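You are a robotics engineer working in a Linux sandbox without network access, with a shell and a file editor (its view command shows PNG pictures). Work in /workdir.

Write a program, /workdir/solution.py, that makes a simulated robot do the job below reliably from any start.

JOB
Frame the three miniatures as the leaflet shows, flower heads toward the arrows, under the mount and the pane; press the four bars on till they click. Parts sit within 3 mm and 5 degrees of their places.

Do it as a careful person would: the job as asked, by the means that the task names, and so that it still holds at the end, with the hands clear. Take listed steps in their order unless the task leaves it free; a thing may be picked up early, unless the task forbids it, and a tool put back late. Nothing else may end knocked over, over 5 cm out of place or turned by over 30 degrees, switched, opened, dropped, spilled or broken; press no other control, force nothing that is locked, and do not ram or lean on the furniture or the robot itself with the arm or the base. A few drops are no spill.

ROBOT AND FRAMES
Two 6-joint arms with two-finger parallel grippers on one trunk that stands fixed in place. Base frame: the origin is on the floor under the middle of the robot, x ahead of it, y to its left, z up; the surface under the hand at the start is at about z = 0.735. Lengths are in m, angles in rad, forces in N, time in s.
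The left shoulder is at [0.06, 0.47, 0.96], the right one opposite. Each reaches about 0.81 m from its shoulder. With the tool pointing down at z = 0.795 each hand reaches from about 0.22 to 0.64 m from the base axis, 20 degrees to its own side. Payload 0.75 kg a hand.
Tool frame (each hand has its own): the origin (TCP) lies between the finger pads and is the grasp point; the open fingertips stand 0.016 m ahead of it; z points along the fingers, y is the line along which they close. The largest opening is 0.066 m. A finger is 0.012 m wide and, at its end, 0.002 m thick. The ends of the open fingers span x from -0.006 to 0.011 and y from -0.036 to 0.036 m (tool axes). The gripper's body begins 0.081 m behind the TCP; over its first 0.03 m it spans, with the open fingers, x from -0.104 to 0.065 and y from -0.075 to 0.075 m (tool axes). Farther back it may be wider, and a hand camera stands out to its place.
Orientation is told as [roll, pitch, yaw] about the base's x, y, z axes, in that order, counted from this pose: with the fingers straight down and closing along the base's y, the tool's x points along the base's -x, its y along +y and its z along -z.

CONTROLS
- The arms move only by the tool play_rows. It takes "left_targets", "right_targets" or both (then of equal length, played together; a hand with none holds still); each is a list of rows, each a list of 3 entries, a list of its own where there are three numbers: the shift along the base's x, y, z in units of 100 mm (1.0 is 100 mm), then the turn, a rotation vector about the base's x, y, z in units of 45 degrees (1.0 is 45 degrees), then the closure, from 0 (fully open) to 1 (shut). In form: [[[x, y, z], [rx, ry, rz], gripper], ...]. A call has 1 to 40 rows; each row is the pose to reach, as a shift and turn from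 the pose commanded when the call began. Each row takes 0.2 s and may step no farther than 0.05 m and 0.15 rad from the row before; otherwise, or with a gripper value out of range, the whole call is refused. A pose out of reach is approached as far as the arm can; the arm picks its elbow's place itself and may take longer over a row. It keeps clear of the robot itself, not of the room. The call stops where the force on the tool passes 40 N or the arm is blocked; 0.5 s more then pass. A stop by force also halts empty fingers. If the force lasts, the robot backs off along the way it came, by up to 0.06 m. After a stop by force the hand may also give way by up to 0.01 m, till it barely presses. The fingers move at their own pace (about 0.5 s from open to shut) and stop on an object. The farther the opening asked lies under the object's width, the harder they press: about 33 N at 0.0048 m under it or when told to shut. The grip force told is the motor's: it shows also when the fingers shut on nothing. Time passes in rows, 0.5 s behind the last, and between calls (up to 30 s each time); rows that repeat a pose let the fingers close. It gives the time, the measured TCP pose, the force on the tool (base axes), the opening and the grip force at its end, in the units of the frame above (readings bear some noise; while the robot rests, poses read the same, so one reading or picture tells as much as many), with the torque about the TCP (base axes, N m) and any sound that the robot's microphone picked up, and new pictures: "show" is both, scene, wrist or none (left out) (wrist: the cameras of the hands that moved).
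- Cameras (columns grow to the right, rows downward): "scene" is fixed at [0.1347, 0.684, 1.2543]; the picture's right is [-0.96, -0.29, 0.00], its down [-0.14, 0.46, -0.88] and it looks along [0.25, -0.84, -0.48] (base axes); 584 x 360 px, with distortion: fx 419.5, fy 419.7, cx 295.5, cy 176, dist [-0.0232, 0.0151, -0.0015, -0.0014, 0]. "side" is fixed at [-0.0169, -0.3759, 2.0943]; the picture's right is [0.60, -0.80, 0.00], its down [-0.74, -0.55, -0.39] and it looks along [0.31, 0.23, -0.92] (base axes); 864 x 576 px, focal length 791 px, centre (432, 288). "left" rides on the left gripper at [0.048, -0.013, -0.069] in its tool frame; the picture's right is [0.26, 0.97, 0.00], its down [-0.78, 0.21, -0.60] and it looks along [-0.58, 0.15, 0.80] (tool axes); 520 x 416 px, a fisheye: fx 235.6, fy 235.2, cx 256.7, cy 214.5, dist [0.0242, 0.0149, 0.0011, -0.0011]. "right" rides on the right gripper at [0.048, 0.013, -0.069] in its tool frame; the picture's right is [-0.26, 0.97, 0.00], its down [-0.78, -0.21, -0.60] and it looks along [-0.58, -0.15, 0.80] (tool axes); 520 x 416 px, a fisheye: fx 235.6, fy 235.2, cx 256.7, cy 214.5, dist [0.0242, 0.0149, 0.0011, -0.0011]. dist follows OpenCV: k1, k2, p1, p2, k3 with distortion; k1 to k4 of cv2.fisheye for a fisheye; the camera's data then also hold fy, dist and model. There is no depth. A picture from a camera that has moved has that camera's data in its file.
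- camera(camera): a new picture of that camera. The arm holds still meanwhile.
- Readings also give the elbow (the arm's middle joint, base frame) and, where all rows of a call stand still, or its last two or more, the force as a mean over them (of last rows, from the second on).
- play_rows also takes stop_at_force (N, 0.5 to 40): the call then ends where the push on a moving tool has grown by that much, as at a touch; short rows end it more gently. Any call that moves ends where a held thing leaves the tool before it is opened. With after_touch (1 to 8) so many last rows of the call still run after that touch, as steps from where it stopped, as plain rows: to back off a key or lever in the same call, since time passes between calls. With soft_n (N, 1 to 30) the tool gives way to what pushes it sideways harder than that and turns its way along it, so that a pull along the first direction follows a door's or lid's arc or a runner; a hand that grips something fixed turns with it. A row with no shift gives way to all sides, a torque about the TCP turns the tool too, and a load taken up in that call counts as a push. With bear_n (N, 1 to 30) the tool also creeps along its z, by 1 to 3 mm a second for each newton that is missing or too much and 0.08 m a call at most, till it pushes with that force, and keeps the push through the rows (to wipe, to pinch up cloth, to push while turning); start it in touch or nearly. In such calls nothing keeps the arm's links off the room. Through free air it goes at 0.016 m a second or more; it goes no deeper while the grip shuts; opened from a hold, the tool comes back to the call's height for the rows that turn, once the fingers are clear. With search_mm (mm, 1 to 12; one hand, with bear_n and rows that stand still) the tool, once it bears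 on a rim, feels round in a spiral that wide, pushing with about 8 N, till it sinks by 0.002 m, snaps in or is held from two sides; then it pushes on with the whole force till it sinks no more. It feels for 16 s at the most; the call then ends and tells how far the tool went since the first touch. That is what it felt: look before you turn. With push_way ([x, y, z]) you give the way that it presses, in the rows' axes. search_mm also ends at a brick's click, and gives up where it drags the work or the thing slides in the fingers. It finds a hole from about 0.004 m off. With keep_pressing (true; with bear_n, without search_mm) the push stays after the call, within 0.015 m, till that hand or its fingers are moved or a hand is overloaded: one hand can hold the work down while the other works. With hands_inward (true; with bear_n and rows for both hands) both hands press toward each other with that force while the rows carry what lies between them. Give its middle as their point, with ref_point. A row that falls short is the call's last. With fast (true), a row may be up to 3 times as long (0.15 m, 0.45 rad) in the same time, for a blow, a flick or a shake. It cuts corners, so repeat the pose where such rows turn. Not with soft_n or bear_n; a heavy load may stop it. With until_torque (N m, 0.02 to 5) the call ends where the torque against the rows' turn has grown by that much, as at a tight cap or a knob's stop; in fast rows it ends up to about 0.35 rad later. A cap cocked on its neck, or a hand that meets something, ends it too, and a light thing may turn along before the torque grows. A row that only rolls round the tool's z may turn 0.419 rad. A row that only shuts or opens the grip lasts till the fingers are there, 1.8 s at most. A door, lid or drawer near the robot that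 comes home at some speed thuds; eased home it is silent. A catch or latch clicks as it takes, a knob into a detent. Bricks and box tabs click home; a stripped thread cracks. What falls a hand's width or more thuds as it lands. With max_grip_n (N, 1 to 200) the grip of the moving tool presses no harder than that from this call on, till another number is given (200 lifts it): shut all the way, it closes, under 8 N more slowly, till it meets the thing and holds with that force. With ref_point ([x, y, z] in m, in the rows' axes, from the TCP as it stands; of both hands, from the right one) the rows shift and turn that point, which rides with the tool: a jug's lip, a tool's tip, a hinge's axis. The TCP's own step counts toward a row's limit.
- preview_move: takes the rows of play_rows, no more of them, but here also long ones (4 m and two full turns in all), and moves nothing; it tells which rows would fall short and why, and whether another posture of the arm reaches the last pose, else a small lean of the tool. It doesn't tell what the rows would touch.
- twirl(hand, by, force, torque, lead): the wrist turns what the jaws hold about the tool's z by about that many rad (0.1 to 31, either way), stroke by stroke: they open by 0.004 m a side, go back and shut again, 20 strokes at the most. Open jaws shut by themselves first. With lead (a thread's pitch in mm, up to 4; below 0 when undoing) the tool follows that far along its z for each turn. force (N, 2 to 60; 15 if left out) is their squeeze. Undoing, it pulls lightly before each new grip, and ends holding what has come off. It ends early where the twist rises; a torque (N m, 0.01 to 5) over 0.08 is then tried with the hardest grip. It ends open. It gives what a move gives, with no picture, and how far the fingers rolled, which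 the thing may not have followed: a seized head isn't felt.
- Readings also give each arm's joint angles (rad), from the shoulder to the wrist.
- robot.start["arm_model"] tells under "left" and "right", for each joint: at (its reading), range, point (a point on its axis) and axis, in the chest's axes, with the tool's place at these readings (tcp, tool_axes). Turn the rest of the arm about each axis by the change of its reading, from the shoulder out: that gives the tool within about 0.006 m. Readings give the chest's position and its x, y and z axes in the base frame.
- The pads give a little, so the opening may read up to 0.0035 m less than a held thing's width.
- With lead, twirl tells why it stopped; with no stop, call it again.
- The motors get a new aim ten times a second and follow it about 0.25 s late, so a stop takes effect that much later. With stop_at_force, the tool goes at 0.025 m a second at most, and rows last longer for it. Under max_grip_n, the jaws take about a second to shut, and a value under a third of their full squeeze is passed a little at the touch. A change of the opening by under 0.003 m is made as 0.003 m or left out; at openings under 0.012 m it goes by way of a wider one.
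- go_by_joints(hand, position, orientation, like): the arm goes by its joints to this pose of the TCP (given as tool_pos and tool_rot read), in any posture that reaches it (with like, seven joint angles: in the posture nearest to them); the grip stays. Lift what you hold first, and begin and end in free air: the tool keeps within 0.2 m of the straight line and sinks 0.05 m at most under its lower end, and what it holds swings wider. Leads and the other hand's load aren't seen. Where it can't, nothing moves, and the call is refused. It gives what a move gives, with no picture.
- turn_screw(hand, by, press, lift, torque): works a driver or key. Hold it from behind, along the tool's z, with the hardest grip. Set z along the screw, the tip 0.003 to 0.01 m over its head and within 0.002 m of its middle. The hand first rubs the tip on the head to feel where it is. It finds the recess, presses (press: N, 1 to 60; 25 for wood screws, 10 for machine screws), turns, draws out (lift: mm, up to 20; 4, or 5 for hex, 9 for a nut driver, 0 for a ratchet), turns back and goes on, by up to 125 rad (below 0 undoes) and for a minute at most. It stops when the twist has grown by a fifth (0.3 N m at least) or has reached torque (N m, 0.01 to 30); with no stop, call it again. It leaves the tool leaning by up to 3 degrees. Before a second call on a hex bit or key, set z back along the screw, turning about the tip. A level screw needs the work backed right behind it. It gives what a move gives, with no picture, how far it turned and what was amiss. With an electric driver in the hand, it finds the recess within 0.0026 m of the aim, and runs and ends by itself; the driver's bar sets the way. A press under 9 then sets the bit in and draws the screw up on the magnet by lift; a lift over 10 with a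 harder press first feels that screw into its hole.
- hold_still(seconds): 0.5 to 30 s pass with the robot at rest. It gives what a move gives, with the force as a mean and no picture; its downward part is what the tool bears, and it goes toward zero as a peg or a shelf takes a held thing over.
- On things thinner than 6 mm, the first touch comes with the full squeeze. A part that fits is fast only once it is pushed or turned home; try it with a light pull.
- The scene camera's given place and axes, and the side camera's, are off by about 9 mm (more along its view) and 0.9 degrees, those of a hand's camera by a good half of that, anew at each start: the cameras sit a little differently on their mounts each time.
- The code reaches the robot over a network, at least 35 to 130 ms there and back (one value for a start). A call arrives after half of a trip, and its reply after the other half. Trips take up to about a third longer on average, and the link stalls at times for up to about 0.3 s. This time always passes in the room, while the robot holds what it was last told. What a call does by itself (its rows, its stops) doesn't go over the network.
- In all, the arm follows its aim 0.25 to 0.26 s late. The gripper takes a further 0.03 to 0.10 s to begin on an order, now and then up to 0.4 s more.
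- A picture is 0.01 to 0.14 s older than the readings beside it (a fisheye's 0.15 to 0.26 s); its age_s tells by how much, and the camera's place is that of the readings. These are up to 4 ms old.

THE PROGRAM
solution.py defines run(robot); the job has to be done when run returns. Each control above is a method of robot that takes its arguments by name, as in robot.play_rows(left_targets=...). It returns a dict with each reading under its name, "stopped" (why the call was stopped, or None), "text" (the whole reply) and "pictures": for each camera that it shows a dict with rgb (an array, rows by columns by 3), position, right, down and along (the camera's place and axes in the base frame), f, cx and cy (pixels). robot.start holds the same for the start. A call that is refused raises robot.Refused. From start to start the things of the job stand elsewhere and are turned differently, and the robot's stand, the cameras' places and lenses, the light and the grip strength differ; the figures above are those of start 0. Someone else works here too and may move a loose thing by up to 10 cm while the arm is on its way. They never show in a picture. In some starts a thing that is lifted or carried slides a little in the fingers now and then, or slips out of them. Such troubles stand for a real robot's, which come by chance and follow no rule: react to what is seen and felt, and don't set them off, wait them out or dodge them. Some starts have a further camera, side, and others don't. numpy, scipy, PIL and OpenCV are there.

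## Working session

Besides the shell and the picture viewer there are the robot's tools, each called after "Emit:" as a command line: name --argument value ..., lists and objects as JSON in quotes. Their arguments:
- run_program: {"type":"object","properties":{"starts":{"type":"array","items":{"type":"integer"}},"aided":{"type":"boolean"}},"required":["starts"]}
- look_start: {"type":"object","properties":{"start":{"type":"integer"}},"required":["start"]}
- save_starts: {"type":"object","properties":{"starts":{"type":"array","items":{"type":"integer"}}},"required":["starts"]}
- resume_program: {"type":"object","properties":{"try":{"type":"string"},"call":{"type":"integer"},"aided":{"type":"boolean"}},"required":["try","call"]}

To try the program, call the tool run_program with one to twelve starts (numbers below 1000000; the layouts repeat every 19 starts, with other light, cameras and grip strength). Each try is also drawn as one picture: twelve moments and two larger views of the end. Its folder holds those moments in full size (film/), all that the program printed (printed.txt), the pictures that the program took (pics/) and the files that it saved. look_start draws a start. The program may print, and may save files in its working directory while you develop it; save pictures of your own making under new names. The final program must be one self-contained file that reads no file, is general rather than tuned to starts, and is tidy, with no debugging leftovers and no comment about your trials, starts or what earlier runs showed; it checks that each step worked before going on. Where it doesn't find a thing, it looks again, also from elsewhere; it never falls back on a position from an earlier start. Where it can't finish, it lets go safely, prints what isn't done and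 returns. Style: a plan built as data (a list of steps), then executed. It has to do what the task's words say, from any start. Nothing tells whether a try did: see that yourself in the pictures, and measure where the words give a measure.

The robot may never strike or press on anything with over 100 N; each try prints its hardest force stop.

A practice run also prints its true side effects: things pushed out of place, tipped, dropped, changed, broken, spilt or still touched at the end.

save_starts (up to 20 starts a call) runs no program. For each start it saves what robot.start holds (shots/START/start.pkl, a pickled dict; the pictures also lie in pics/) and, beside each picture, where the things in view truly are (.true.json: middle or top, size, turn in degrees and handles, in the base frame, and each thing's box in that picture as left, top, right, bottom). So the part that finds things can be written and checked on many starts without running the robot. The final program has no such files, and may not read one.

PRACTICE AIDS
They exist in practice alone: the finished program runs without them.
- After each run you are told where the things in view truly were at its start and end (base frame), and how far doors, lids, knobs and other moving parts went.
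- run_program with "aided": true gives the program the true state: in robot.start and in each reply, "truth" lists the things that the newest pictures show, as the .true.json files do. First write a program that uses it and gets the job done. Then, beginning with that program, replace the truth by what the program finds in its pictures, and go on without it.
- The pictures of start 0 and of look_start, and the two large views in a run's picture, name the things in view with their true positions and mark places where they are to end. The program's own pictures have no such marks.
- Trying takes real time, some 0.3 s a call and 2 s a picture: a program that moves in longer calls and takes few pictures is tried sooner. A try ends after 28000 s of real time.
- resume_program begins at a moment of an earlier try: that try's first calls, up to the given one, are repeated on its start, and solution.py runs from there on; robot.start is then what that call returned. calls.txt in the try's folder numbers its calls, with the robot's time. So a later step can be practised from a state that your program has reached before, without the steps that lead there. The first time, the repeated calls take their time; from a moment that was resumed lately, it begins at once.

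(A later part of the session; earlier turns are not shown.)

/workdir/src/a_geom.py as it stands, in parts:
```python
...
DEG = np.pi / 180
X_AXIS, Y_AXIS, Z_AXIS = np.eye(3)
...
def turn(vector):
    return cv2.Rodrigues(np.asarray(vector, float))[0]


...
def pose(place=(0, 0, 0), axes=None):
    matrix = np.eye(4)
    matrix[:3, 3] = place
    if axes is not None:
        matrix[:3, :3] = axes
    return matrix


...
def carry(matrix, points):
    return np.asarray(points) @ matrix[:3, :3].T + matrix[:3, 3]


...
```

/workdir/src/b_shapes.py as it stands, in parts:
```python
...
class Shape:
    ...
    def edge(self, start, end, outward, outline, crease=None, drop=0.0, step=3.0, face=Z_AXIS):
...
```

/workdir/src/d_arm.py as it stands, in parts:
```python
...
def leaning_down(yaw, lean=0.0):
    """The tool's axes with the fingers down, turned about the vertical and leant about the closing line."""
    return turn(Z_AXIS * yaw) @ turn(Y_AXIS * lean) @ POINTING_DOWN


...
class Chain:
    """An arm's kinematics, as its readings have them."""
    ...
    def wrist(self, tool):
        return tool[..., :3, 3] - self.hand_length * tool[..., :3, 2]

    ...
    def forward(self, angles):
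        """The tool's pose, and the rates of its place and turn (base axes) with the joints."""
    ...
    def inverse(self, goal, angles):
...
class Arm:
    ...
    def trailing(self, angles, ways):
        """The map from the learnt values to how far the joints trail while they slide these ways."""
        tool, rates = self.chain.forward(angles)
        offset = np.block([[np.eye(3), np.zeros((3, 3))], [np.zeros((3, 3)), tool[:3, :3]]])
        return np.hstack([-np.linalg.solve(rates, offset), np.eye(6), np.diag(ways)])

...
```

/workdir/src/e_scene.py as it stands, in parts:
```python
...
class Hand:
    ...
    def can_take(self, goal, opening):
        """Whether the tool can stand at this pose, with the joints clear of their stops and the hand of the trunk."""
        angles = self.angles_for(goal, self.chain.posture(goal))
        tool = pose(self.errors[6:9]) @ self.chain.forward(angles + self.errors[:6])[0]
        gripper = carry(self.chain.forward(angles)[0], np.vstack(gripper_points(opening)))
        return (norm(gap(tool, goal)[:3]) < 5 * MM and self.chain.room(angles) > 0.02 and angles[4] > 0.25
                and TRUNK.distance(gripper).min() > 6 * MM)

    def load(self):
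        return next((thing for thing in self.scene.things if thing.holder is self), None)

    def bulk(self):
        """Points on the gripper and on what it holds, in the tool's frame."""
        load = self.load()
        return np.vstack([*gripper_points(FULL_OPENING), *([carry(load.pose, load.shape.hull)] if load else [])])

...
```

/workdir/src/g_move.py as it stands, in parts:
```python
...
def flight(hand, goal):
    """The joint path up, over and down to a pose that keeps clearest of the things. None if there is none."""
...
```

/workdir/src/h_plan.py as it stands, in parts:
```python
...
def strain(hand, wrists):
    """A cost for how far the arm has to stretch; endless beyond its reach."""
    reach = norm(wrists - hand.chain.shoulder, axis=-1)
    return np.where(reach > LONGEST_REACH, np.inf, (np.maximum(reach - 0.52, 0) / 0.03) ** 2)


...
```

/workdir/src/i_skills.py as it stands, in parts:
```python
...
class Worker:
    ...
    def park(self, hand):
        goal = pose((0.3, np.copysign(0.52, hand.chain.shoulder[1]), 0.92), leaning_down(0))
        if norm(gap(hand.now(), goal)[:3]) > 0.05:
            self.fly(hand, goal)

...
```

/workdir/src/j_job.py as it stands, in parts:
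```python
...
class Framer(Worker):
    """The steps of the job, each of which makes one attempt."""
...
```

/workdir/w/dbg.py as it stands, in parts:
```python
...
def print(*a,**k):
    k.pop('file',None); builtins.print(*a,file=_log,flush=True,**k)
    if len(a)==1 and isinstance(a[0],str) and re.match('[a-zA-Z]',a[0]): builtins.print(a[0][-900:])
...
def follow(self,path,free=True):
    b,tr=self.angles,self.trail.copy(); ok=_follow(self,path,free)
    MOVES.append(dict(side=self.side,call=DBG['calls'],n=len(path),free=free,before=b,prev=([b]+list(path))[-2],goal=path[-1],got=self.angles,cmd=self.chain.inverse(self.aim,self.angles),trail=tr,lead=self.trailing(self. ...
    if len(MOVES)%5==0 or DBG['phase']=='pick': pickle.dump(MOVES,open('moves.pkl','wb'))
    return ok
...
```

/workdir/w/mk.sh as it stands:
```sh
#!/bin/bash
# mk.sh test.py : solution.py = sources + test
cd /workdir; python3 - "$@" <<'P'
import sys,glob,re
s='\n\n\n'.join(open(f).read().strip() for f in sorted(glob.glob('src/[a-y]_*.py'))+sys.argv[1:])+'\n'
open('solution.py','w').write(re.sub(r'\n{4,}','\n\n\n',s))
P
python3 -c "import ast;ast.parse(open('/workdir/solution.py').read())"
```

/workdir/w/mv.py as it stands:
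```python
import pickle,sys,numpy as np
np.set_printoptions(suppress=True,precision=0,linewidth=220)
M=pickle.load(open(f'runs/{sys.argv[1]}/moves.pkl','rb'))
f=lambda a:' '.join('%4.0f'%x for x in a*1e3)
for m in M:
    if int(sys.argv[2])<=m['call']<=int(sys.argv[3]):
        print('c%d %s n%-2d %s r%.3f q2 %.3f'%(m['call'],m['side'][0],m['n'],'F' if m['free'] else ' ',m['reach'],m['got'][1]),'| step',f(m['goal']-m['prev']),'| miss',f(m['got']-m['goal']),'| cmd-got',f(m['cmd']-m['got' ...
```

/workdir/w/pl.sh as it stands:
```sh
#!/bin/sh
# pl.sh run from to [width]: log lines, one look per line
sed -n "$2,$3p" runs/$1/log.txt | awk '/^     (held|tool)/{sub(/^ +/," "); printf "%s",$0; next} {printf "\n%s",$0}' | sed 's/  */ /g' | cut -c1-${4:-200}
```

```bash
cd /workdir; cat > w/mv2.py <<'E'
import pickle,sys,glob,numpy as np
np.set_printoptions(suppress=True,precision=1,linewidth=220)
for f in sys.argv[1:]:
  M=pickle.load(open(f+'/moves.pkl','rb'))
  segs=[]
  for m in M:
    if m['n']>3 or not segs or segs[-1][0]['side']!=m['side']: segs.append([])
    segs[-1].append(m)
  for s in segs:
    nd=[m for m in s if m['n']==1]
    if len(nd)<2: continue
    m=s[-1]; cg=np.mean([m['cmd']-m['got'] for m in nd],0)*1e3
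    fr=[m for m in nd if m['free']]
    print('c%-4d %s r%.3f q3 %.2f q5 %.2f n%2d'%(s[0]['call'],m['side'][0],nd[0]['reach'],nd[0]['got'][2],nd[0]['got'][4],len(nd)),'rms %.1f'%(1e3*np.sqrt(np.mean([m['err'][:3]@m['err'][:3] for m in nd]))),'free %.1f'%(1e3*np.sqrt(np.mean([m['err'][:3]@m['err'][:3] for m in fr] or [0]))),'cmd-got',cg.round(),'off',m['trail'][:3]*1e3,'sag',m['trail'][7:9]*1e3,'fr',m['trail'][13:15]*1e3)
E
python3 w/mv2.py runs/019_start87; n=$(grep -n 'mount was not' runs/019_start87/log.txt | head -1 | cut -d: -f1); w/pl.sh 019_start87 $((n-16)) $((n+4)) 330
```

```text
c36   r r0.575 q3 0.83 q5 0.86 n10 rms 4.8 free 0.5 cmd-got [ -2. -19.  25.  34. -34. -32.] off [ 2.2 -0.2  9.5] sag [-22.2 -18.2] fr [13.3  4.7]
c62   r r0.518 q3 1.29 q5 0.63 n26 rms 1.5 free 1.5 cmd-got [ -4. -20.   8.  43. -20. -43.] off [1.1 1.8 6.9] sag [-31.1  -5.1] fr [21.7  8.1]
c107  l r0.398 q3 1.90 q5 0.62 n 8 rms 1.4 free 0.8 cmd-got [ -7.  22. -21.  44.   2. -50.] off [ 2.4  1.3 11.6] sag [-11.9 -19. ] fr [12.9  1.8]
c133  l r0.530 q3 1.21 q5 0.82 n 2 rms 2.4 free 1.1 cmd-got [ -9.  19. -27.  41. -11. -41.] off [ 2.6  2.5 12.2] sag [-14.8 -30.6] fr [15.2  1.1]
c145  r r0.507 q3 1.36 q5 0.85 n 2 rms 1.0 free 1.3 cmd-got [ -1.  -1.   3.  23. -28. -20.] off [1.3 1.7 7.1] sag [-19.4 -18.5] fr [14.3  2.8]
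c163  r r0.517 q3 1.29 q5 0.91 n 5 rms 1.9 free 0.9 cmd-got [ -5.  -4.   9.  21. -33. -19.] off [1.6 1.6 7.1] sag [-23.7 -15.7] fr [20.7  2.8]
c188  l r0.441 q3 1.71 q5 0.68 n17 rms 2.0 free 1.3 cmd-got [ -8.  22. -26.  38.   9. -38.] off [ 2.2  1.9 11.8] sag [-10.  -22.2] fr [9.6 1.5]
c217  l r0.528 q3 1.22 q5 0.81 n 2 rms 0.8 free 1.1 cmd-got [ -8.  25. -19.  40. -13. -37.] off [ 1.7  1.3 11.5] sag [-20.1 -14.7] fr [18.8  2.2]
c229  r r0.522 q3 1.26 q5 0.96 n13 rms 1.8 free 2.2 cmd-got [ -3. -16.  11.  19. -29. -15.] off [1.4 1.5 7.4] sag [-26.1 -12.3] fr [15.5  7.3]
c258  r r0.485 q3 1.48 q5 0.88 n45 rms 1.7 free 1.2 cmd-got [ -6. -17.  11.  20. -28. -19.] off [1.4 1.4 7.3] sag [-26.2  -8. ] fr [19.3  6.8]
c339  l r0.532 q3 1.20 q5 1.03 n24 rms 4.4 free 2.8 cmd-got [ -6.   9. -27.  28.   3. -24.] off [ 1.6  1.1 11.2] sag [-28.6 -22.6] fr [15.5  6.1]
c397  l r0.500 q3 1.39 q5 0.84 n18 rms 2.2 free 1.5 cmd-got [ 14.  18.  -2. -40. -37.  47.] off [-1.   1.2 12. ] sag [-18.1  -2.3] fr [9.7 2.9]
c431  l r0.506 q3 1.36 q5 0.97 n 2 rms 1.5 free 1.5 cmd-got [ 13.  25. -20. -32. -28.  27.] off [-0.7  1.4 11.7] sag [-23.6 -13.1] fr [22.7  1.9]
c445  r r0.577 q3 0.82 q5 0.97 n 7 rms 2.5 free 2.3 cmd-got [ -4. -19.  17.  26. -31. -26.] off [0.5 0.7 8.8] sag [-29.4  -8.1] fr [13.9  0.2]
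c470  r r0.442 q3 1.70 q5 0.60 n10 rms 1.2 free 1.0 cmd-got [ -5. -11.  10.  48. -18. -50.] off [0.4 0.7 8.2] sag [-34.2   1.9] fr [17.9  1.1]
c497  l r0.558 q3 0.99 q5 1.04 n19 rms 2.5 free 2.8 cmd-got [ -4.  12. -47.  20.  20. -12.] off [-1.   1.5 11.2] sag [-25.5 -16.5] fr [23.9  9.6]

 ->lower True
 TRUTH yellow daisy miniature [ 474. -188. 752.] -107.0 0
 L92 t=396 c337 n0 frame:162/0.99 yello:47/1.00 part [ 0.7 0.2 -0.8] [ 0. -0.1 -0. ] F [ 2.9 1.3 -5.9] w 49.8
== pick mount left grip [-5.2 0. 13. ] lean 5 roll 0 on other board from [504.2 163.1 749.5] to [420.5 121.1 745.5]
 L93 t=408 c342 n0 mount:190/0.92 tool [-8.2 3.2 59.2] [ 1.1 1.2 -0.1] w 65.7
 L94 t=410 c346 n0 mount:204/0.98 tool [ 2.2 -0.8 24.4] [-0.1 -0.1 0.1] w 65.7
 ~ -1.0 -1.7 -2.5 ~ 0.0 -0.3 -1.3 ~ 0.8 0.8 -3.2 ~ 0.5 0.4 -3.4 ~ -0.9 -1.3 -3.0 ~ -1.1 -1.8 -2.3 ~ -0.8 -1.7 -1.9 ~ 0.8 0.1 0.3 L95 t=420 c356 n8 mount:213/1.00 tool [ 0.4 -0.9 9.1] [0.1 0.3 0.1] w 65.7
 ~ 4.0 5.3 7.9 ~ 3.1 4.0 6.2 ~ 1.2 0.9 6.1 ~ 2.1 2.6 6.3 ~ 1.9 2.2 2.7 ~ 0.2 0.0 1.9 ~ 1.2 2.3 2.3 ~ -0.4 0.2 2.0 TRUTH green window mount [502. 157. 756.] -89.0 17
 L96 t=428 c365 n8 mount!:21/0.10 tool [0.1 0.4 2.1] [ 0.1 -0.3 -0.1] w 65.7
 ~ 0.8 2.0 2.6 ~ 0.2 -0.2 2.2 ~ 1.3 1.3 2.4 ~ 1.5 1.6 2.6 ~ 0.2 0.2 4.0 ~ 1.2 2.3 4.3 ~ -0.5 0.5 4.1 ~ 0.5 1.5 4.3 TRUTH green window mount [502. 157. 747.] -89.0 9
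 L97 t=437 c374 n8 mount!:27/0.13 tool [ 1.4 -0.5 4.2] [ 0.2 -0.4 -0.1] w 65.7
lay the mount in: the mount was not caught by the jaws
 TRUTH green window mount [486. 156. 747.] -89.0 9
 L98 t=445 c380 n0 frame:96/0.96(1.6mm,0.2d)
 L99 t=451 c384 n0 frame:15/0.96
 L100 t=458 c388 n0 frame:23/0.89
```

```bash
cd /workdir; python3 w/mv.py 019_start87 338 366 | cut -c1-200;  python3 w/mv.py 019_start87 186 206 | cut -c1-200
```

```text
c338 r n18 F r0.291 q2 -0.283 | step  -49  -62   36    0   20 -165 | miss   -9  -30    9   -4   -2   -3 | cmd-got    8    4    1   -5   -5   12 | fr   19    7 ld   -7    4 | -2.1 -2.5 5.1
c339 l n15 F r0.530 q2 0.753 | step   52   76 -118   -0   27  161 | miss    4   12   36   -3  -21    0 | cmd-got   -6   29  -43   26    9  -14 | fr   16    2 ld   27   -7 | -8.2 3.1 -17.0
c343 l n2  F r0.532 q2 0.829 | step   -3   34   -2    5  -46   -7 | miss   -2   10  -16    2    9    0 | cmd-got   -7   22  -32   27   -5  -22 | fr   12    3 ld   20  -46 | 1.9 -0.6 -0.8
c347 l n2  F r0.531 q2 0.846 | step    1   10    8    1  -17   -2 | miss   -0   -1  -10   -1   -6    3 | cmd-got   -5   29  -25   28    4  -26 | fr   11    3 ld   16  -38 | 4.3 -2.2 3.6
c348 l n1  F r0.532 q2 0.860 | step    0    8    0    0   16   -2 | miss   -1    6   -2    3    7   -4 | cmd-got   -5   23  -31   24    4  -21 | fr   11    6 ld   18  -33 | -1.7 0.7 -2.6
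c349 l n1  F r0.532 q2 0.858 | step    0   -4    0    0   -5    2 | miss    1    3   -1   -1    1    8 | cmd-got   -7    2  -31   28   -1  -24 | fr   11    6 ld   15  -33 | -0.3 0.0 -1.3
c350 l n1  F r0.530 q2 0.857 | step    0  -10   15    0  -17   -8 | miss    0    8   -4    0   -6   -0 | cmd-got   -7   -6  -23   27    6  -24 | fr   12    6 ld   14  -33 | 0.9 -0.7 -3.2
c351 l n1  F r0.530 q2 0.857 | step    0   -6    0    0   11    0 | miss    0    6   -0   -1   -8    0 | cmd-got   -6  -10  -30   28   16  -24 | fr   14    6 ld   10  -31 | 0.6 -0.1 -3.3
c352 l n1  F r0.530 q2 0.856 | step    0   -6    0    0    9    0 | miss   -0    5    1   -1    2    3 | cmd-got   -6  -13  -31   28   13  -26 | fr   14    6 ld    7  -31 | -1.2 0.9 -3.0
c353 l n1  F r0.531 q2 0.857 | step    0   -6    0    0    0    0 | miss    0    7   -4   -1    8    0 | cmd-got   -7  -18  -27   28   -0  -24 | fr   15    6 ld    4  -31 | -1.5 0.7 -2.8
c354 l n1  F r0.531 q2 0.856 | step    0   -4    0    0   -6    0 | miss   -0    4   -0    2    6   -1 | cmd-got   -6  -19  -30   26   -4  -22 | fr   15    6 ld   -0  -31 | -1.5 0.8 -1.9
c355 l n1  F r0.532 q2 0.855 | step    0    0   -5    0    0    0 | miss    0   -1    0    2   -1    1 | cmd-got   -6   -1  -37   25    5  -24 | fr   15    6 ld   -3  -30 | 0.1 -0.5 0.7
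c357 l n1    r0.531 q2 0.857 | step    0    8   17    0  -33   -4 | miss   -0   -6  -17    1    3   -1 | cmd-got   -6   19   -9   27   -5  -25 | fr   15    6 ld   -3  -31 | 5.4 -3.5 8.0
c358 l n1    r0.531 q2 0.858 | step    0    7   15    0    0    0 | miss    0   -6  -10   -1   -2    2 | cmd-got   -6   20  -16   28    7  -26 | fr   15    6 ld   -2  -31 | 4.1 -2.5 6.1
c359 l n1    r0.531 q2 0.858 | step    0   11    0   -3   13    0 | miss   -0  -11   -0    3    5   -4 | cmd-got   -6   25  -32   24    7  -20 | fr   15    6 ld   -2  -31 | 0.9 -1.0 6.1
c360 l n1    r0.531 q2 0.858 | step    0   11    0    0   -5    4 | miss    0  -11   -1   -1   -3   -1 | cmd-got   -6   25  -31   28    1  -21 | fr   15    6 ld   -2  -31 | 2.6 -1.5 6.3
c361 l n1    r0.529 q2 0.858 | step    0    0   23    0  -22    0 | miss    1   -0   -9   -0    1    1 | cmd-got   -7   -2  -17   28   -3  -25 | fr   15    6 ld   -2  -32 | 2.3 -1.7 2.5
c362 l n1    r0.529 q2 0.859 | step    0    5    0   -2    9    0 | miss    0   -4   -0   -1    3    0 | cmd-got   -7   17  -32   27    9  -24 | fr   15    6 ld   -2  -32 | 0.1 -0.2 1.9
c363 l n1    r0.529 q2 0.858 | step    0    0    7    0  -11    0 | miss   -0   -1   -6   -1   -2   -2 | cmd-got   -6   -1  -20   28   -1  -22 | fr   15    6 ld   -2  -32 | 2.3 -1.0 2.2
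c364 l n1    r0.529 q2 0.858 | step    0    4    0    0    8    4 | miss   -0   -4   -0   -0    4   -2 | cmd-got   -6   17  -31   28    7  -21 | fr   15    6 ld   -2  -32 | 0.0 0.1 2.0
c366 l n1    r0.529 q2 0.859 | step    0    4    0    3   -4    0 | miss    1   -3   -4   -5   -1    2 | cmd-got   -7   16  -28   33   -1  -26 | fr   15    6 ld   -2  -32 | 1.9 -0.7 2.6
c187 r n18 F r0.299 q2 -0.265 | step  -53  -68   42   -0   15 -169 | miss   -5  -13  -20   -4   -2   -0 | cmd-got    4  -16   18  -13   -9    8 | fr   22    2 ld   -8   -4 | 7.1 -3.4 8.7
c188 l n15 F r0.440 q2 0.488 | step   54   48  -56    3  -37  156 | miss    1   18   21   -2  -10    3 | cmd-got   -7   31  -28   41   -8  -40 | fr   16   -0 ld   33  -10 | -6.5 4.5 -13.9
c190 l n2  F r0.441 q2 0.577 | step   -1   44    0   23  -56  -31 | miss    2    4   -9   -7    0    7 | cmd-got  -13   30  -26   54   -4  -57 | fr   11   -0 ld   23  -34 | 2.0 -1.3 0.1
c192 l n2  F r0.441 q2 0.607 | step   -1   15    5   10  -16  -12 | miss   -4    0   -7   10   -0  -18 | cmd-got   -9   32  -22   42   -2  -39 | fr   10    1 ld   22  -30 | 3.2 -1.1 1.9
c193 l n1  F r0.441 q2 0.617 | step    0    6    0    0   11    6 | miss    0    4   -3    5   -0   -4 | cmd-got   -9   29  -23   41    4  -41 | fr   10    2 ld   23  -26 | 0.2 -1.0 -0.8
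c195 l n1    r0.441 q2 0.631 | step    0   17    0    0  -13   -4 | miss   -0   -2    2    0   -4   -1 | cmd-got   -9   33  -29   45    2  -46 | fr   10    1 ld   21  -27 | 0.6 -0.1 0.8
c196 l n1    r0.441 q2 0.633 | step    0    0    6    6   -7   -5 | miss   -0    1   -8   -3   -0    3 | cmd-got   -8   20  -18   51   -1  -52 | fr   10    1 ld   21  -27 | 2.6 -1.1 1.2
c197 l n1    r0.441 q2 0.633 | step    0    0    7    5    0   -5 | miss    1   -0   -7   -1   -1    3 | cmd-got   -9   21  -19   49    3  -51 | fr   10    1 ld   21  -27 | 2.3 -1.6 1.6
c198 l n1    r0.441 q2 0.633 | step    0    0    0   -7   14    6 | miss    0    0   -0    7   -7   -6 | cmd-got   -9   21  -27   38   11  -36 | fr   10    1 ld   21  -27 | 1.2 -1.2 0.4
c199 l n1    r0.441 q2 0.633 | step    0    0    0   -7    7    6 | miss    0    0    0    7   -7   -6 | cmd-got   -9   21  -27   37   12  -36 | fr   10    1 ld   21  -27 | 1.2 -1.2 0.4
c200 l n1    r0.441 q2 0.633 | step    0    0    0   -7    7    6 | miss    0    0    0    7   -7   -6 | cmd-got   -9   21  -27   37   12  -36 | fr   10    1 ld   21  -27 | 1.2 -1.2 0.4
c201 l n1    r0.441 q2 0.633 | step    0    0    0   -7    7    6 | miss    0    0   -0    7   -7   -6 | cmd-got   -9   21  -27   38   12  -36 | fr   10    1 ld   21  -27 | 1.2 -1.3 0.4
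c202 l n1    r0.441 q2 0.633 | step    0    0    0   -8    8    7 | miss   -1    0    0   10   -7   -8 | cmd-got   -8   21  -27   35   12  -34 | fr   10    1 ld   21  -27 | 1.2 -1.3 0.4
c204 l n1    r0.441 q2 0.633 | step    0    0    0   -9    8    7 | miss   -0   -0    0    9   -8   -7 | cmd-got   -9   21  -27   36   12  -35 | fr   10    1 ld   21  -27 | 1.2 -1.4 0.5
c205 l n1    r0.441 q2 0.633 | step    0    0    0   -9    8    7 | miss    0    0    0    9   -8   -7 | cmd-got   -9   21  -27   36   12  -35 | fr   10    1 ld   21  -27 | 1.2 -1.4 0.5
c206 l n1    r0.441 q2 0.633 | step    0    0    0   -9    8    7 | miss   -0    0   -0    9   -8   -7 | cmd-got   -9   21  -27   36   12  -35 | fr   10    1 ld   21  -27 | 1.2 -1.4 0.4
```

```bash
cd /workdir
cat > w/x10.py <<'E'
def run(robot):
    import pickle
    rng=np.random.default_rng(int(abs(robot.start['left_tool_pos'][0])*1e5))
    W=Framer(robot); LOG=[]
    def play(arm,cmds,tag):
        b=arm.angles; ok=arm.play([arm.chain.forward(c)[0] for c in cmds]+[arm.chain.forward(cmds[-1])[0]])
        LOG.append(dict(side=arm.side,tag=tag,before=b,got=arm.angles,aim=arm.aim,cmd=cmds[-1],prev=cmds[-2] if len(cmds)>1 else None,ok=ok,force=arm.reply[arm.side+'_contact_force'],text=arm.reply['text'] if len(LOG)<2 else ''))
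    for hand in W.hands:
        arm=hand.arm; s=np.sign(hand.chain.shoulder[1]); W.park(next(h for h in W.hands if h is not hand)); n=0
        while n<14:
            x,y=rng.uniform(.27,.55),s*rng.uniform(-.1,.45); lean=rng.uniform(-10,35)*DEG; yaw=rng.choice([-90,90,0,180])*DEG+rng.normal()*.2
            tool=pose((x,y,.835),leaning_down(yaw,lean))
            if strain(hand,hand.chain.wrist(tool))==np.inf or not hand.can_take(tool,.066) or carry(tool,hand.bulk())[:,0].max()>.6: continue
            path=flight(hand,tool)
            if path is None: continue
            n+=1; b=arm.angles; arm.follow(path)
            LOG.append(dict(side=arm.side,tag='fly',before=b,got=arm.angles,aim=arm.aim,cmd=arm.chain.inverse(arm.aim,arm.angles),prev=path[-1]-path[-2],ok=True,force=arm.reply[arm.side+'_contact_force']))
            base=arm.chain.inverse(arm.aim,arm.angles); mid=arm.angles+arm.trailing(arm.angles,np.zeros(6))@arm.trail
            band=np.r_[4,24,12,4,5,4]*1e-3; d=np.zeros(6)
            for k in range(16):
                if k%3==0: ways=rng.choice([-1,1],6); ways=np.where(np.abs(d)>.012,-np.sign(d),ways)
                d=d+ways*rng.uniform(.002,.009,6)
                play(arm,[mid+d+ways*band],'nudge')
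    pickle.dump((robot.start['arm_model'],robot.start['chest position'],LOG),open('cal.pkl','wb'))
    for hand in W.hands: W.park(hand)
E
w/mk.sh w/x10.py
```

```text
(no output)
```

Emit:
run_program --starts '[87,76,82]' --aided true

```text
start 87: the program ran to its end; ended at 572 s after 480 calls; force stops 0; side effects: none; picture: runs/020_start87/film.png
truly, at the start (base frame, m): triple picture frame middle [0.491, -0.13, 0.751], turned -107.0 degrees; pink cosmos miniature middle [0.425, 0.075, 0.749], turned -89.0 degrees; purple agapanthus miniature middle [0.422, 0.235, 0.749], turned -89.0 degrees; yellow daisy miniature middle [0.424, 0.155, 0.749], turned -89.0 degrees; green window mount middle [0.509, 0.156, 0.75], turned -89.0 degrees; clear pane middle [0.599, 0.158, 0.75], turned -89.0 degrees; long frame bar middle [0.54, -0.487, 0.747], turned 90.0 degrees; long frame bar middle [0.503, -0.422, 0.747], turned -93.0 degrees; short frame bar middle [0.442, -0.491, 0.747], turned -137.0 degrees; short frame bar middle [0.36, -0.315, 0.747], turned -126.0 degrees; board for frame bars middle [0.478, -0.421, 0.738], turned -93.0 degrees; board for pictures middle [0.509, 0.156, 0.742], turned -89.0 degrees; leaflet middle [0.716, -0.11, 0.882], turned -90.0 degrees
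truly, at the end (base frame, m): triple picture frame middle [0.491, -0.13, 0.751], turned -107.0 degrees; pink cosmos miniature middle [0.425, 0.075, 0.749], turned -89.0 degrees; purple agapanthus miniature middle [0.422, 0.235, 0.749], turned -89.0 degrees; yellow daisy miniature middle [0.424, 0.155, 0.749], turned -89.0 degrees; green window mount middle [0.509, 0.156, 0.75], turned -89.0 degrees; clear pane middle [0.599, 0.158, 0.75], turned -89.0 degrees; long frame bar middle [0.54, -0.487, 0.747], turned 90.0 degrees; long frame bar middle [0.503, -0.422, 0.747], turned -93.0 degrees; short frame bar middle [0.442, -0.491, 0.747], turned -137.0 degrees; short frame bar middle [0.36, -0.315, 0.747], turned -126.0 degrees; board for frame bars middle [0.478, -0.421, 0.738], turned -93.0 degrees

start 76: the program ran to its end; ended at 586 s after 480 calls; force stops 0; side effects: none; picture: runs/020_start76/film.png
truly, at the start (base frame, m): triple picture frame middle [0.453, -0.128, 0.751], turned -82.0 degrees; pink cosmos miniature middle [0.368, 0.078, 0.749], turned -83.0 degrees; purple agapanthus miniature middle [0.348, 0.237, 0.749], turned -83.0 degrees; yellow daisy miniature middle [0.358, 0.157, 0.749], turned -83.0 degrees; green window mount middle [0.442, 0.168, 0.75], turned -83.0 degrees; clear pane middle [0.532, 0.179, 0.75], turned -83.0 degrees; long frame bar middle [0.557, -0.261, 0.746], turned -92.0 degrees; long frame bar middle [0.454, -0.428, 0.747], turned -97.0 degrees; short frame bar middle [0.684, -0.451, 0.741], turned -102.0 degrees; short frame bar middle [0.338, -0.13, 0.741], turned 25.0 degrees; board for frame bars middle [0.429, -0.425, 0.738], turned -97.0 degrees; leaflet middle [0.672, -0.135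, 0.882], turned -90.0 degrees; board for pictures middle [0.442, 0.168, 0.742], turned -83.0 degrees
truly, at the end (base frame, m): triple picture frame middle [0.453, -0.128, 0.751], turned -82.0 degrees; pink cosmos miniature middle [0.368, 0.078, 0.749], turned -83.0 degrees; purple agapanthus miniature middle [0.348, 0.237, 0.749], turned -83.0 degrees; yellow daisy miniature middle [0.358, 0.157, 0.749], turned -83.0 degrees; green window mount middle [0.442, 0.168, 0.75], turned -83.0 degrees; clear pane middle [0.532, 0.179, 0.75], turned -83.0 degrees; long frame bar middle [0.557, -0.261, 0.746], turned -92.0 degrees; long frame bar middle [0.454, -0.428, 0.747], turned -97.0 degrees; short frame bar middle [0.684, -0.451, 0.741], turned -102.0 degrees; short frame bar middle [0.321, -0.194, 0.741], turned 20.0 degrees; board for frame bars middle [0.429, -0.425, 0.738], turned -97.0 degrees; board for pictures middle [0.442, 0.168, 0.742], turned -83.0 degrees

start 82: the program ran to its end; ended at 583 s after 479 calls; force stops 0; side effects: none; picture: runs/020_start82/film.png
truly, at the start (base frame, m): triple picture frame middle [0.501, -0.076, 0.751], turned -96.0 degrees; pink cosmos miniature middle [0.428, 0.127, 0.749], turned -86.0 degrees; purple agapanthus miniature middle [0.416, 0.287, 0.749], turned -86.0 degrees; yellow daisy miniature middle [0.422, 0.207, 0.749], turned -86.0 degrees; green window mount middle [0.507, 0.213, 0.75], turned -86.0 degrees; clear pane middle [0.597, 0.219, 0.75], turned -86.0 degrees; long frame bar middle [0.604, -0.431, 0.747], turned -127.0 degrees; long frame bar middle [0.508, -0.378, 0.747], turned -92.0 degrees; short frame bar middle [0.403, -0.395, 0.747], turned -131.0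 degrees; short frame bar middle [0.604, -0.156, 0.741], turned 101.0 degrees; board for frame bars middle [0.483, -0.378, 0.738], turned -92.0 degrees; board for pictures middle [0.507, 0.213, 0.742], turned -86.0 degrees; leaflet middle [0.722, -0.085, 0.882], turned -90.0 degrees
truly, at the end (base frame, m): triple picture frame middle [0.501, -0.076, 0.751], turned -96.0 degrees; pink cosmos miniature middle [0.428, 0.127, 0.749], turned -86.0 degrees; purple agapanthus miniature middle [0.416, 0.287, 0.749], turned -86.0 degrees; yellow daisy miniature middle [0.422, 0.207, 0.749], turned -86.0 degrees; green window mount middle [0.507, 0.213, 0.75], turned -86.0 degrees; clear pane middle [0.597, 0.219, 0.75], turned -86.0 degrees; long frame bar middle [0.604, -0.431, 0.747], turned -127.0 degrees; long frame bar middle [0.508, -0.378, 0.747], turned -92.0 degrees; short frame bar middle [0.403, -0.395, 0.747], turned -131.0 degrees; short frame bar middle [0.604, -0.156, 0.741], turned 101.0 degrees; board for frame bars middle [0.483, -0.378, 0.738], turned -92.0 degrees; board for pictures middle [0.507, 0.213, 0.742], turned -86.0 degrees
```

```bash
cd /workdir; cat > w/fr1.py <<'E'
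from dev import *
from scipy.optimize import least_squares
np.set_printoptions(precision=1)
def load(st):
    model,chest,L=pickle.load(open(f'/workdir/runs/020_start{st}/cal.pkl','rb'))
    return {s:(Chain({'arm_model':model,'chest position':chest},s),[m for m in L if m['side']==s]) for s in('left','right')}
def levers(ch,q):
    "horizontal levers of elbow, wrist, tool about j2, j3, j5; and j4"
    link=np.eye(4);P=[];A=[]
    for p,a,t in zip(ch.pivots,ch.axes,q-ch.home):
        P.append(carry(link,p));A.append(link[:3,:3]@a);s=turn(a*t);link=link@pose(p-s@p,s)
    tool=(link@ch.tool); pts=[P[2],P[4],tool[:3,3],tool[:3,3]+.1*tool[:3,0]]
    return np.array([[np.cross(A[j],x-P[j])@-Z_AXIS for x in pts] for j in range(6)])
def true_cmd(ch,m,off):
    a=m['aim'].copy(); a=pose(a[:3,3]+off[:3],a[:3,:3]@turn(off[3:])); return ch.inverse(a,m['cmd'])
if __name__=='__main__':
  for st in(87,76,82):
    for side,(ch,L) in load(st).items():
        N=[m for m in L if m['tag']=='nudge' and m['ok']]
        J=np.array([ch.forward(m['got'])[1] for m in N]); R=np.array([ch.forward(m['got'])[0][:3,:3] for m in N])
        O=np.array([np.linalg.solve(j,block_diag(np.eye(3),r)) for j,r in zip(J,R)])
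        E=np.array([m['cmd']-m['got'] for m in N]); D=np.array([m['got']-m['before'] for m in N]); V=np.array([levers(ch,m['got']) for m in N])
        W=np.sign(D)*(np.abs(D)>.002)
        rows=[];y=[];jj=[]
        for k in range(len(N)):
            for j in range(6):
                if W[k,j]:
                    r=np.zeros((6,8)); r[j]=np.r_[1,V[k,j,0]*(j==1),V[k,j,1]*(j in(1,2)),(V[k,j,2]-V[k,j,1])*(j in(1,2,3,4)),W[k,j],W[k,j]*V[k,j,0]*(j==1),W[k,j]*V[k,j,1]*(j in(1,2)),W[k,j]*(V[k,j,2]-V[k,j,1])*(j in(1,2))]
                    rows.append(np.r_[-O[k,j],r.ravel()]);y.append(E[k,j]);jj.append(j)
        A,y,jj=np.array(rows),np.array(y),np.array(jj)
        x=np.linalg.solve(A.T@A+1e-5*np.eye(54),A.T@y); res=y-A@x
        print(st,side,'off',x[:6]*1e3,'rms',np.array([res[jj==j].std() for j in range(6)])*1e3,'n',np.bincount(jj))
        for j in (range(6) if side=='left' and st==87 else (1,2)): print('    j%d'%(j+1),x[6:].reshape(6,8)[j]*1e3)
        print('    mean lever',V.mean(0)[1:3,:3].round(2).tolist())
E
export OMP_NUM_THREADS=1 OPENBLAS_NUM_THREADS=1; cd w; python3 fr1.py
```

```text
87 left off [ -0.4   1.7  12.1  22.5 -11.2 103.9] rms [2.6 3.4 5.1 4.5 4.3 5.5] n [210 196 194 184 183 187]
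    j1 [-1.   0.   0.   0.   2.5  0.   0.   0. ]
    j2 [ -7.7 -47.7 -16.2   4.5   5.1 -15.7  39.9   3.9]
    j3 [ -1.6   0.  -25.9 -22.8   9.1   0.  -11.2  17.3]
    j4 [ -0.5   0.    0.  -48.2   0.6   0.    0.    0. ]
    j5 [  3.6   0.    0.  -10.    2.2   0.    0.    0. ]
    j6 [-104.3    0.     0.     0.     1.3    0.     0.     0. ]
    mean lever [[0.17, 0.41, 0.4], [0.0, 0.24, 0.23]]
87 right off [   0.6    0.2    7.3   -5.3  -16.1 -202.7] rms [2.4 3.1 5.8 4.6 4.6 5.8] n [208 195 194 187 187 187]
    j2 [ -30.3 -217.9  108.    16.1    8.3  -17.4   32.    -0.3]
    j3 [  3.    0.  -37.5 -24.4   7.8   0.   -5.9  10. ]
    mean lever [[0.18, 0.41, 0.41], [0.0, 0.24, 0.23]]
76 left off [  -0.8    0.4   10.4   19.2  -10.9 -738.2] rms [2.  2.2 3.5 4.  3.1 4.6] n [203 202 198 170 178 183]
    j2 [-14.  -78.6   6.9   6.6   9.   13.5  19.9  10.4]
    j3 [  5.3   0.  -43.3 -26.7   6.7   0.   -0.3  -0.9]
    mean lever [[0.16, 0.39, 0.4], [0.0, 0.23, 0.24]]
76 right off [   1.1    0.6    9.4  -11.1  -16.8 1752. ] rms [2.1 2.7 3.7 3.4 3.2 4.1] n [205 204 186 182 186 192]
    j2 [ -2.4  32.4 -64.8 -17.5   5.2  -0.5  31.7  11.4]
    j3 [  0.7   0.  -36.3  -3.9   6.1   0.   -4.6  13.3]
    mean lever [[0.18, 0.42, 0.43], [0.0, 0.24, 0.25]]
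82 left off [  0.1   0.9   9.7  21.5 -11.7 -23.2] rms [2.  2.3 3.5 5.2 3.8 6.2] n [200 199 198 172 180 189]
    j2 [ -14.3 -106.4   25.1    8.3    9.2    3.3   23.9    6.8]
    j3 [ -3.9   0.  -13.  -31.4   5.4   0.    2.    4. ]
    mean lever [[0.16, 0.39, 0.4], [0.0, 0.23, 0.24]]
82 right off [ -0.1  -0.5   4.9 -11.3 -13.3 256.8] rms [1.7 2.6 4.7 2.4 4.2 3.3] n [210 203 197 183 186 194]
    j2 [ -15.8 -202.8   75.1  -29.3   15.4   79.2  -28.1   12.6]
    j3 [-10.    0.   30.9  29.1  27.    0.  -80.1  21.1]
    mean lever [[0.21, 0.47, 0.47], [0.0, 0.26, 0.26]]
```

```bash
cd /workdir/w; export OMP_NUM_THREADS=1 OPENBLAS_NUM_THREADS=1; cat > fr2.py <<'E'
from fr1 import *
ch,L=load(87)['left']; off=np.r_[-.4,1.7,12.1,22.5,-11.2,0]*1e-3
last=None
for m in L[:17*3]:
    c=true_cmd(ch,m,off)
    if m['tag']=='fly': print('fly', m['got'].round(2), levers(ch,m['got'])[1:3,:3].round(2).tolist()); c0=c
    print(' | '.join('%4.0f %4.0f e%4.0f'%(1e3*(c[j]-(last[j] if last is not None else c[j])),1e3*(m['got'][j]-m['before'][j]),1e3*(c[j]-m['got'][j])) if m['tag']!='fly' else '          e%4.0f'%(1e3*(c[j]-m['got'][j])) for j in range(6))); last=c
E
python3 fr2.py
```

```text
fly [ 1.1  0.5  1.6 -0.1  0.9  1. ] [[0.2, 0.45, 0.47], [0.0, 0.26, 0.27]]
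          e  -5 |           e  -6 |           e   9 |           e  -6 |           e -12 |           e   3
  15   11 e  -0 |    9    4 e  -1 |   10   22 e  -4 |   -4  -14 e   4 |   -8  -18 e  -3 |    6   12 e  -2
   6    5 e   0 |    6   10 e  -5 |    7    4 e  -1 |   -3    0 e   1 |   -3   -6 e  -1 |    8    7 e  -2
   8    7 e   1 |    5    1 e  -2 |    6   11 e  -6 |   -8   -7 e  -0 |   -4  -11 e   6 |    8    5 e   1
 -13   -8 e  -3 |  -54  -14 e -42 |  -32  -17 e -22 |   15   13 e   2 |   20   20 e   5 |  -17  -15 e  -1
  -4   -5 e  -2 |   -4   -8 e -39 |   -3   -4 e -21 |    5    4 e   2 |    8    5 e   9 |   -6   -6 e  -1
  -9   -8 e  -3 |   -2    0 e -41 |   -7   -7 e -21 |    5    8 e  -0 |    5    2 e  11 |   -6   -4 e  -3
  -6   -4 e  -5 |   48   11 e  -4 |   35   15 e  -2 |    8    6 e   1 |  -15   -2 e  -1 |   -3    0 e  -6
  -2   -1 e  -6 |    7    9 e  -7 |    8    9 e  -2 |    8    9 e   0 |   -7   -9 e   1 |   -3   -6 e  -2
  -7   -6 e  -7 |    8    9 e  -7 |    4   -1 e   2 |    3   -1 e   4 |   -5    2 e  -5 |   -6   -2 e  -6
  16    6 e   3 |  -54  -20 e -42 |  -35  -11 e -21 |  -12   -3 e  -5 |   -3   -9 e   1 |   14    4 e   4
   4    5 e   2 |   -6   -9 e -39 |   -4   -3 e -22 |   -6  -10 e  -1 |   -7  -15 e  10 |    7    9 e   2
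   8    8 e   2 |   -2    0 e -42 |   -4   -9 e -17 |   -7   -7 e  -1 |   -3    5 e   2 |    8    6 e   4
 -11   -8 e  -1 |   54   23 e -11 |   33    2 e  13 |   -6   -1 e  -5 |   12   16 e  -1 |  -15   -7 e  -4
  -5   -4 e  -2 |    3    1 e -10 |    4    8 e  10 |   -5   -6 e  -4 |    2    0 e   1 |   -5  -11 e   2
  -6   -4 e  -4 |    6    4 e  -7 |    8    9 e   9 |   -3   -4 e  -3 |    8    6 e   3 |   -5   -2 e  -1
  12    6 e   2 |  -53  -10 e -50 |  -36  -21 e  -7 |   -5   -8 e  -0 |  -17   -8 e  -6 |   14   15 e  -2
fly [1.1 0.8 1.2 0.1 1.3 1. ] [[0.25, 0.53, 0.52], [0.0, 0.28, 0.27]]
          e   1 |           e  -8 |           e -17 |           e   3 |           e  14 |           e   5
   7    5 e   3 |  -45   -1 e -53 |   -9  -19 e  -7 |  -15  -14 e   2 |  -23   -6 e  -2 |    2    2 e   5
   5    6 e   3 |   -7   -2 e -58 |   -3   -9 e  -2 |   -4   -4 e   2 |   -7    1 e -10 |    5    8 e   3
   6    6 e   2 |   -2   -8 e -52 |   -5   -1 e  -6 |   -3   -3 e   2 |   -4   -8 e  -5 |    5    7 e   0
 -14   -6 e  -6 |   50    4 e  -7 |    1    2 e  -6 |   15   13 e   4 |   12    0 e   6 |    5    4 e   1
  -9  -12 e  -3 |    3    4 e  -8 |   -2   -0 e  -8 |    7   12 e  -1 |    8    5 e   9 |    4   -1 e   6
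  -6   -2 e  -7 |    2    1 e  -7 |   -8   -1 e -15 |    5   -0 e   5 |    3    3 e   9 |    7   10 e   3
  -5   -8 e  -4 |  -54  -10 e -51 |   28   11 e   2 |    3    3 e   4 |  -16   -5 e  -2 |  -17   -9 e  -5
  -6   -6 e  -4 |   -4   -6 e -48 |    5   10 e  -3 |    3    3 e   5 |   -4   -5 e  -1 |   -6   -8 e  -3
  -6   -4 e  -6 |   -4   -1 e -51 |    4    2 e  -0 |    3    2 e   6 |   -9   -3 e  -6 |   -8   -5 e  -6
  11    5 e  -0 |   52    2 e  -1 |    7   20 e -13 |  -14  -10 e   2 |   15   -0 e   9 |   -2   -7 e  -1
   5    2 e   3 |    2    9 e  -8 |    5    3 e -11 |   -7   -4 e  -1 |    2    6 e   5 |   -4   -8 e   2
   5    6 e   2 |    5    1 e  -3 |    7    6 e -10 |   -5   -6 e   0 |    8    2 e  12 |   -9   -1 e  -5
 -13   -6 e  -4 |    2    8 e  -9 |    7    1 e  -4 |   12    6 e   6 |  -15   -5 e   2 |   15   10 e   1
  -5   -6 e  -3 |    5    6 e -10 |    6    1 e   1 |    5    8 e   3 |   -4   -3 e   1 |    3    2 e   1
  -2   -3 e  -3 |    7    4 e  -7 |    5   11 e  -4 |    4    5 e   2 |   -7  -12 e   5 |    4   -1 e   6
  15   11 e   1 |    4    4 e  -7 |  -31  -14 e -21 |  -15  -13 e  -1 |   16   13 e   9 |    8   12 e   2
fly [0.7 0.4 1.8 0.1 1.1 0.4] [[0.18, 0.42, 0.38], [0.0, 0.24, 0.2]]
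          e  -7 |           e -49 |           e  10 |           e  -2 |           e  -2 |           e  -5
  -7   -7 e  -8 |  -12  -15 e -46 |    3    6 e   7 |   14    6 e   5 |   19    9 e   9 |   -5   -3 e  -7
  -5   -3 e -10 |   -8  -10 e -44 |    7    7 e   7 |    9    6 e   8 |    3    5 e   7 |   -5   -4 e  -8
  -2   -9 e  -4 |   -5   -6 e -44 |    4    5 e   5 |    8   16 e  -0 |    5    7 e   5 |   -4   -8 e  -4
  14   10 e   1 |   51   12 e  -4 |  -25   -3 e -16 |  -13  -12 e  -2 |  -14  -15 e   6 |   13    9 e   0
   6    6 e  -0 |    7    8 e  -5 |   -5   -8 e -13 |   -5   -6 e  -1 |   -4   -0 e   3 |    5    2 e   3
   5    3 e   2 |    6    3 e  -2 |   -2   -1 e -14 |   -7   -4 e  -4 |   -2   -5 e   5 |    8    6 e   5
 -13   -5 e  -6 |    4    9 e  -7 |   -3   -2 e -14 |   -7   -8 e  -3 |   -4   -1 e   2 |  -17   -7 e  -4
  -9  -12 e  -3 |    4    6 e  -8 |   -3   -6 e -11 |   -4   -3 e  -4 |   -3   -0 e  -1 |   -2  -10 e   3
  -5   -4 e  -4 |    7    6 e  -7 |   -7   -8 e -10 |   -7  -11 e  -0 |   -4   -2 e  -3 |   -4   -1 e  -0
  14    7 e   3 |    4    1 e  -5 |   -8   -3 e -15 |   13    5 e   8 |   -4   -9 e   2 |   -4   -0 e  -4
   3    3 e   3 |    4    6 e  -6 |   -5   -8 e -11 |    5    8 e   4 |   -3   -0 e  -1 |   -9   -9 e  -4
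   4    6 e   0 |    2    4 e  -8 |   -5   -6 e -10 |    4    6 e   1 |   -6   -8 e   1 |   -6   -4 e  -5
 -13   -9 e  -5 |  -50  -16 e -42 |   27   17 e  -0 |  -17  -10 e  -6 |   18    9 e  10 |   15    7 e   3
  -8   -5 e  -7 |   -5   -3 e -44 |    3    2 e   0 |   -5  -12 e   1 |    4   12 e   2 |    3    7 e  -1
  -2   -4 e  -5 |   -7   -9 e -42 |    2    2 e   1 |   -5   -4 e  -0 |    9    4 e   7 |    8    2 e   6
  15    6 e   3 |   -6   -8 e -41 |    5    5 e   0 |   10   10 e   0 |  -16   -6 e  -3 |    4    9 e   1
```

```bash
cd /workdir/w; export OMP_NUM_THREADS=1 OPENBLAS_NUM_THREADS=1; cat > fr3.py <<'E'
from fr1 import *
np.set_printoptions(precision=2)
ALL=[]
for st in(87,76,82):
  for side,(ch,L) in load(st).items():
    off=np.r_[0,1,10,21,-11,0]*1e-3 if side=='left' else np.r_[0,0,7,-10,-15,0]*1e-3
    C=np.array([true_cmd(ch,m,off) for m in L]); Q=np.array([m['got'] for m in L]); E=C-Q
    seg=np.cumsum([m['tag']=='fly' for m in L]); dC=np.diff(C,axis=0,prepend=C[:1]); R=np.full(E.shape,np.nan)
    for s in np.unique(seg):
        I=np.flatnonzero(seg==s)[2:]
        for j in range(6):
            for w in(-1,1):
                K=I[np.sign(dC[I,j])==w]
                if len(K)>2: R[K,j]=(E[K,j]-E[K,j].mean())*np.sqrt(len(K)/(len(K)-1))
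    ok=~np.isnan(R).any(1); J=np.array([ch.forward(q)[1] for q in Q]); X=np.einsum('nij,nj->ni',J,R)
    print(st,side,'joint rms',np.nanstd(R,0)*1e3,'cart',X[ok].std(0)*1e3)
    ALL+=[(R[k],Q[k],dC[k],X[k],R[k-1],st) for k in np.flatnonzero(ok)]
R,Q,dC,X,Rp,S=map(np.array,zip(*ALL))
print(np.corrcoef(R.T))
for lo,hi in((0,1.1),(1.1,1.4),(1.4,1.7),(1.7,3)):
    k=(Q[:,2]>lo)&(Q[:,2]<hi); print('q3',lo,hi,k.sum(),R[k].std(0)*1e3,X[k].std(0)*1e3)
for lo,hi in((0,.6),(.6,.9),(.9,1.2),(1.2,3)):
    k=(Q[:,4]>lo)&(Q[:,4]<hi); print('q5',lo,hi,k.sum(),R[k].std(0)*1e3)
k=~np.isnan(Rp).any(1); print('lag1',[round(np.corrcoef(R[k,j],Rp[k,j])[0,1],2) for j in range(6)])
print('kurt',(R**4).mean(0)/R.var(0)**2)
E
python3 fr3.py; python3 -c "
import pickle;print(pickle.load(open('/workdir/runs/020_start87/cal.pkl','rb'))[2][1]['text'])"
```

```text
87 left joint rms [2.34 3.25 4.38 3.64 3.62 4.17] cart [1.03 0.93 1.05 3.23 3.12 3.1 ]
87 right joint rms [2.09 3.12 5.04 3.68 4.3  4.48] cart [0.86 0.69 1.01 2.83 2.95 2.57]
76 left joint rms [1.78 2.08 2.99 3.55 2.72 3.85] cart [0.69 0.68 0.68 2.37 2.71 2.56]
76 right joint rms [1.76 2.49 3.41 3.07 3.01 3.6 ] cart [0.7  0.64 0.77 2.42 2.43 2.79]
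82 left joint rms [1.85 2.33 3.06 4.43 3.33 5.  ] cart [0.64 0.66 0.71 2.54 2.61 3.07]
82 right joint rms [1.5  2.47 4.23 2.47 3.77 2.95] cart [0.7  0.65 0.99 2.43 2.93 2.41]
[[ 1.    0.02  0.03 -0.39 -0.02  0.51]
 [ 0.02  1.   -0.64 -0.05  0.35  0.08]
 [ 0.03 -0.64  1.   -0.02 -0.63 -0.03]
 [-0.39 -0.05 -0.02  1.    0.02 -0.66]
 [-0.02  0.35 -0.63  0.02  1.    0.01]
 [ 0.51  0.08 -0.03 -0.66  0.01  1.  ]]
q3 0 1.1 100 [1.35 4.32 7.8  2.55 5.45 3.13] [0.91 0.85 1.68 3.35 3.41 2.36]
q3 1.1 1.4 176 [1.52 2.55 4.49 2.73 3.6  2.9 ] [0.76 0.8  0.96 3.1  2.94 2.61]
q3 1.4 1.7 331 [1.48 2.32 3.6  2.47 3.45 2.96] [0.73 0.71 0.76 2.5  2.82 2.45]
q3 1.7 3 653 [2.23 2.5  2.89 4.23 3.08 4.86] [0.79 0.67 0.73 2.48 2.65 3.  ]
q5 0 0.6 156 [2.6  2.8  2.67 6.82 3.47 7.46]
q5 0.6 0.9 352 [2.13 2.36 3.03 3.28 3.04 3.97]
q5 0.9 1.2 500 [1.58 2.54 3.86 2.52 3.52 3.04]
q5 1.2 3 252 [1.62 3.13 5.49 2.38 4.03 2.75]
lag1 [np.float64(0.25), np.float64(0.33), np.float64(0.36), np.float64(0.01), np.float64(0.23), np.float64(0.02)]
kurt [ 4.01  4.16  6.64 10.58  3.7   7.22]
t: 6.5
left_tool_pos: [0.2854, 0.0654, 0.8313]
left_tool_rot: [-0.007, -0.11, -0.121]
left_contact_force: [0.9, -4.1, 4.6]
left_wrist_torque: [0.27, 0.2, 0.08]
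left_grip_width: 0.066
left_finger_force: 0.1
left_joint angles: [1.1, 0.506, 0.0, 1.641, -0.108, 0.93, 1.04]
left_elbow: [0.1501, 0.294, 1.193]
right_tool_pos: [0.3028, -0.5201, 0.9203]
right_tool_rot: [0.003, -0.033, -0.002]
right_contact_force: [8.0, -0.7, -0.6]
right_wrist_torque: [0.0, 0.27, 0.01]
right_grip_width: 0.066
right_finger_force: 0.0
right_joint angles: [-0.213, -0.264, 0.0, 2.34, 0.012, 1.035, -0.218]
right_elbow: [0.0399, -0.466, 1.2651]
left joints allow a turn about the tool's z of: [4.014, -1.92]
chest position: [0.0, -0.0, 0.9599]
chest axes: [[1.0, 0.0, 0.0], [0.0, 1.0, 0.0], [0.0, 0.0, 1.0]]
```

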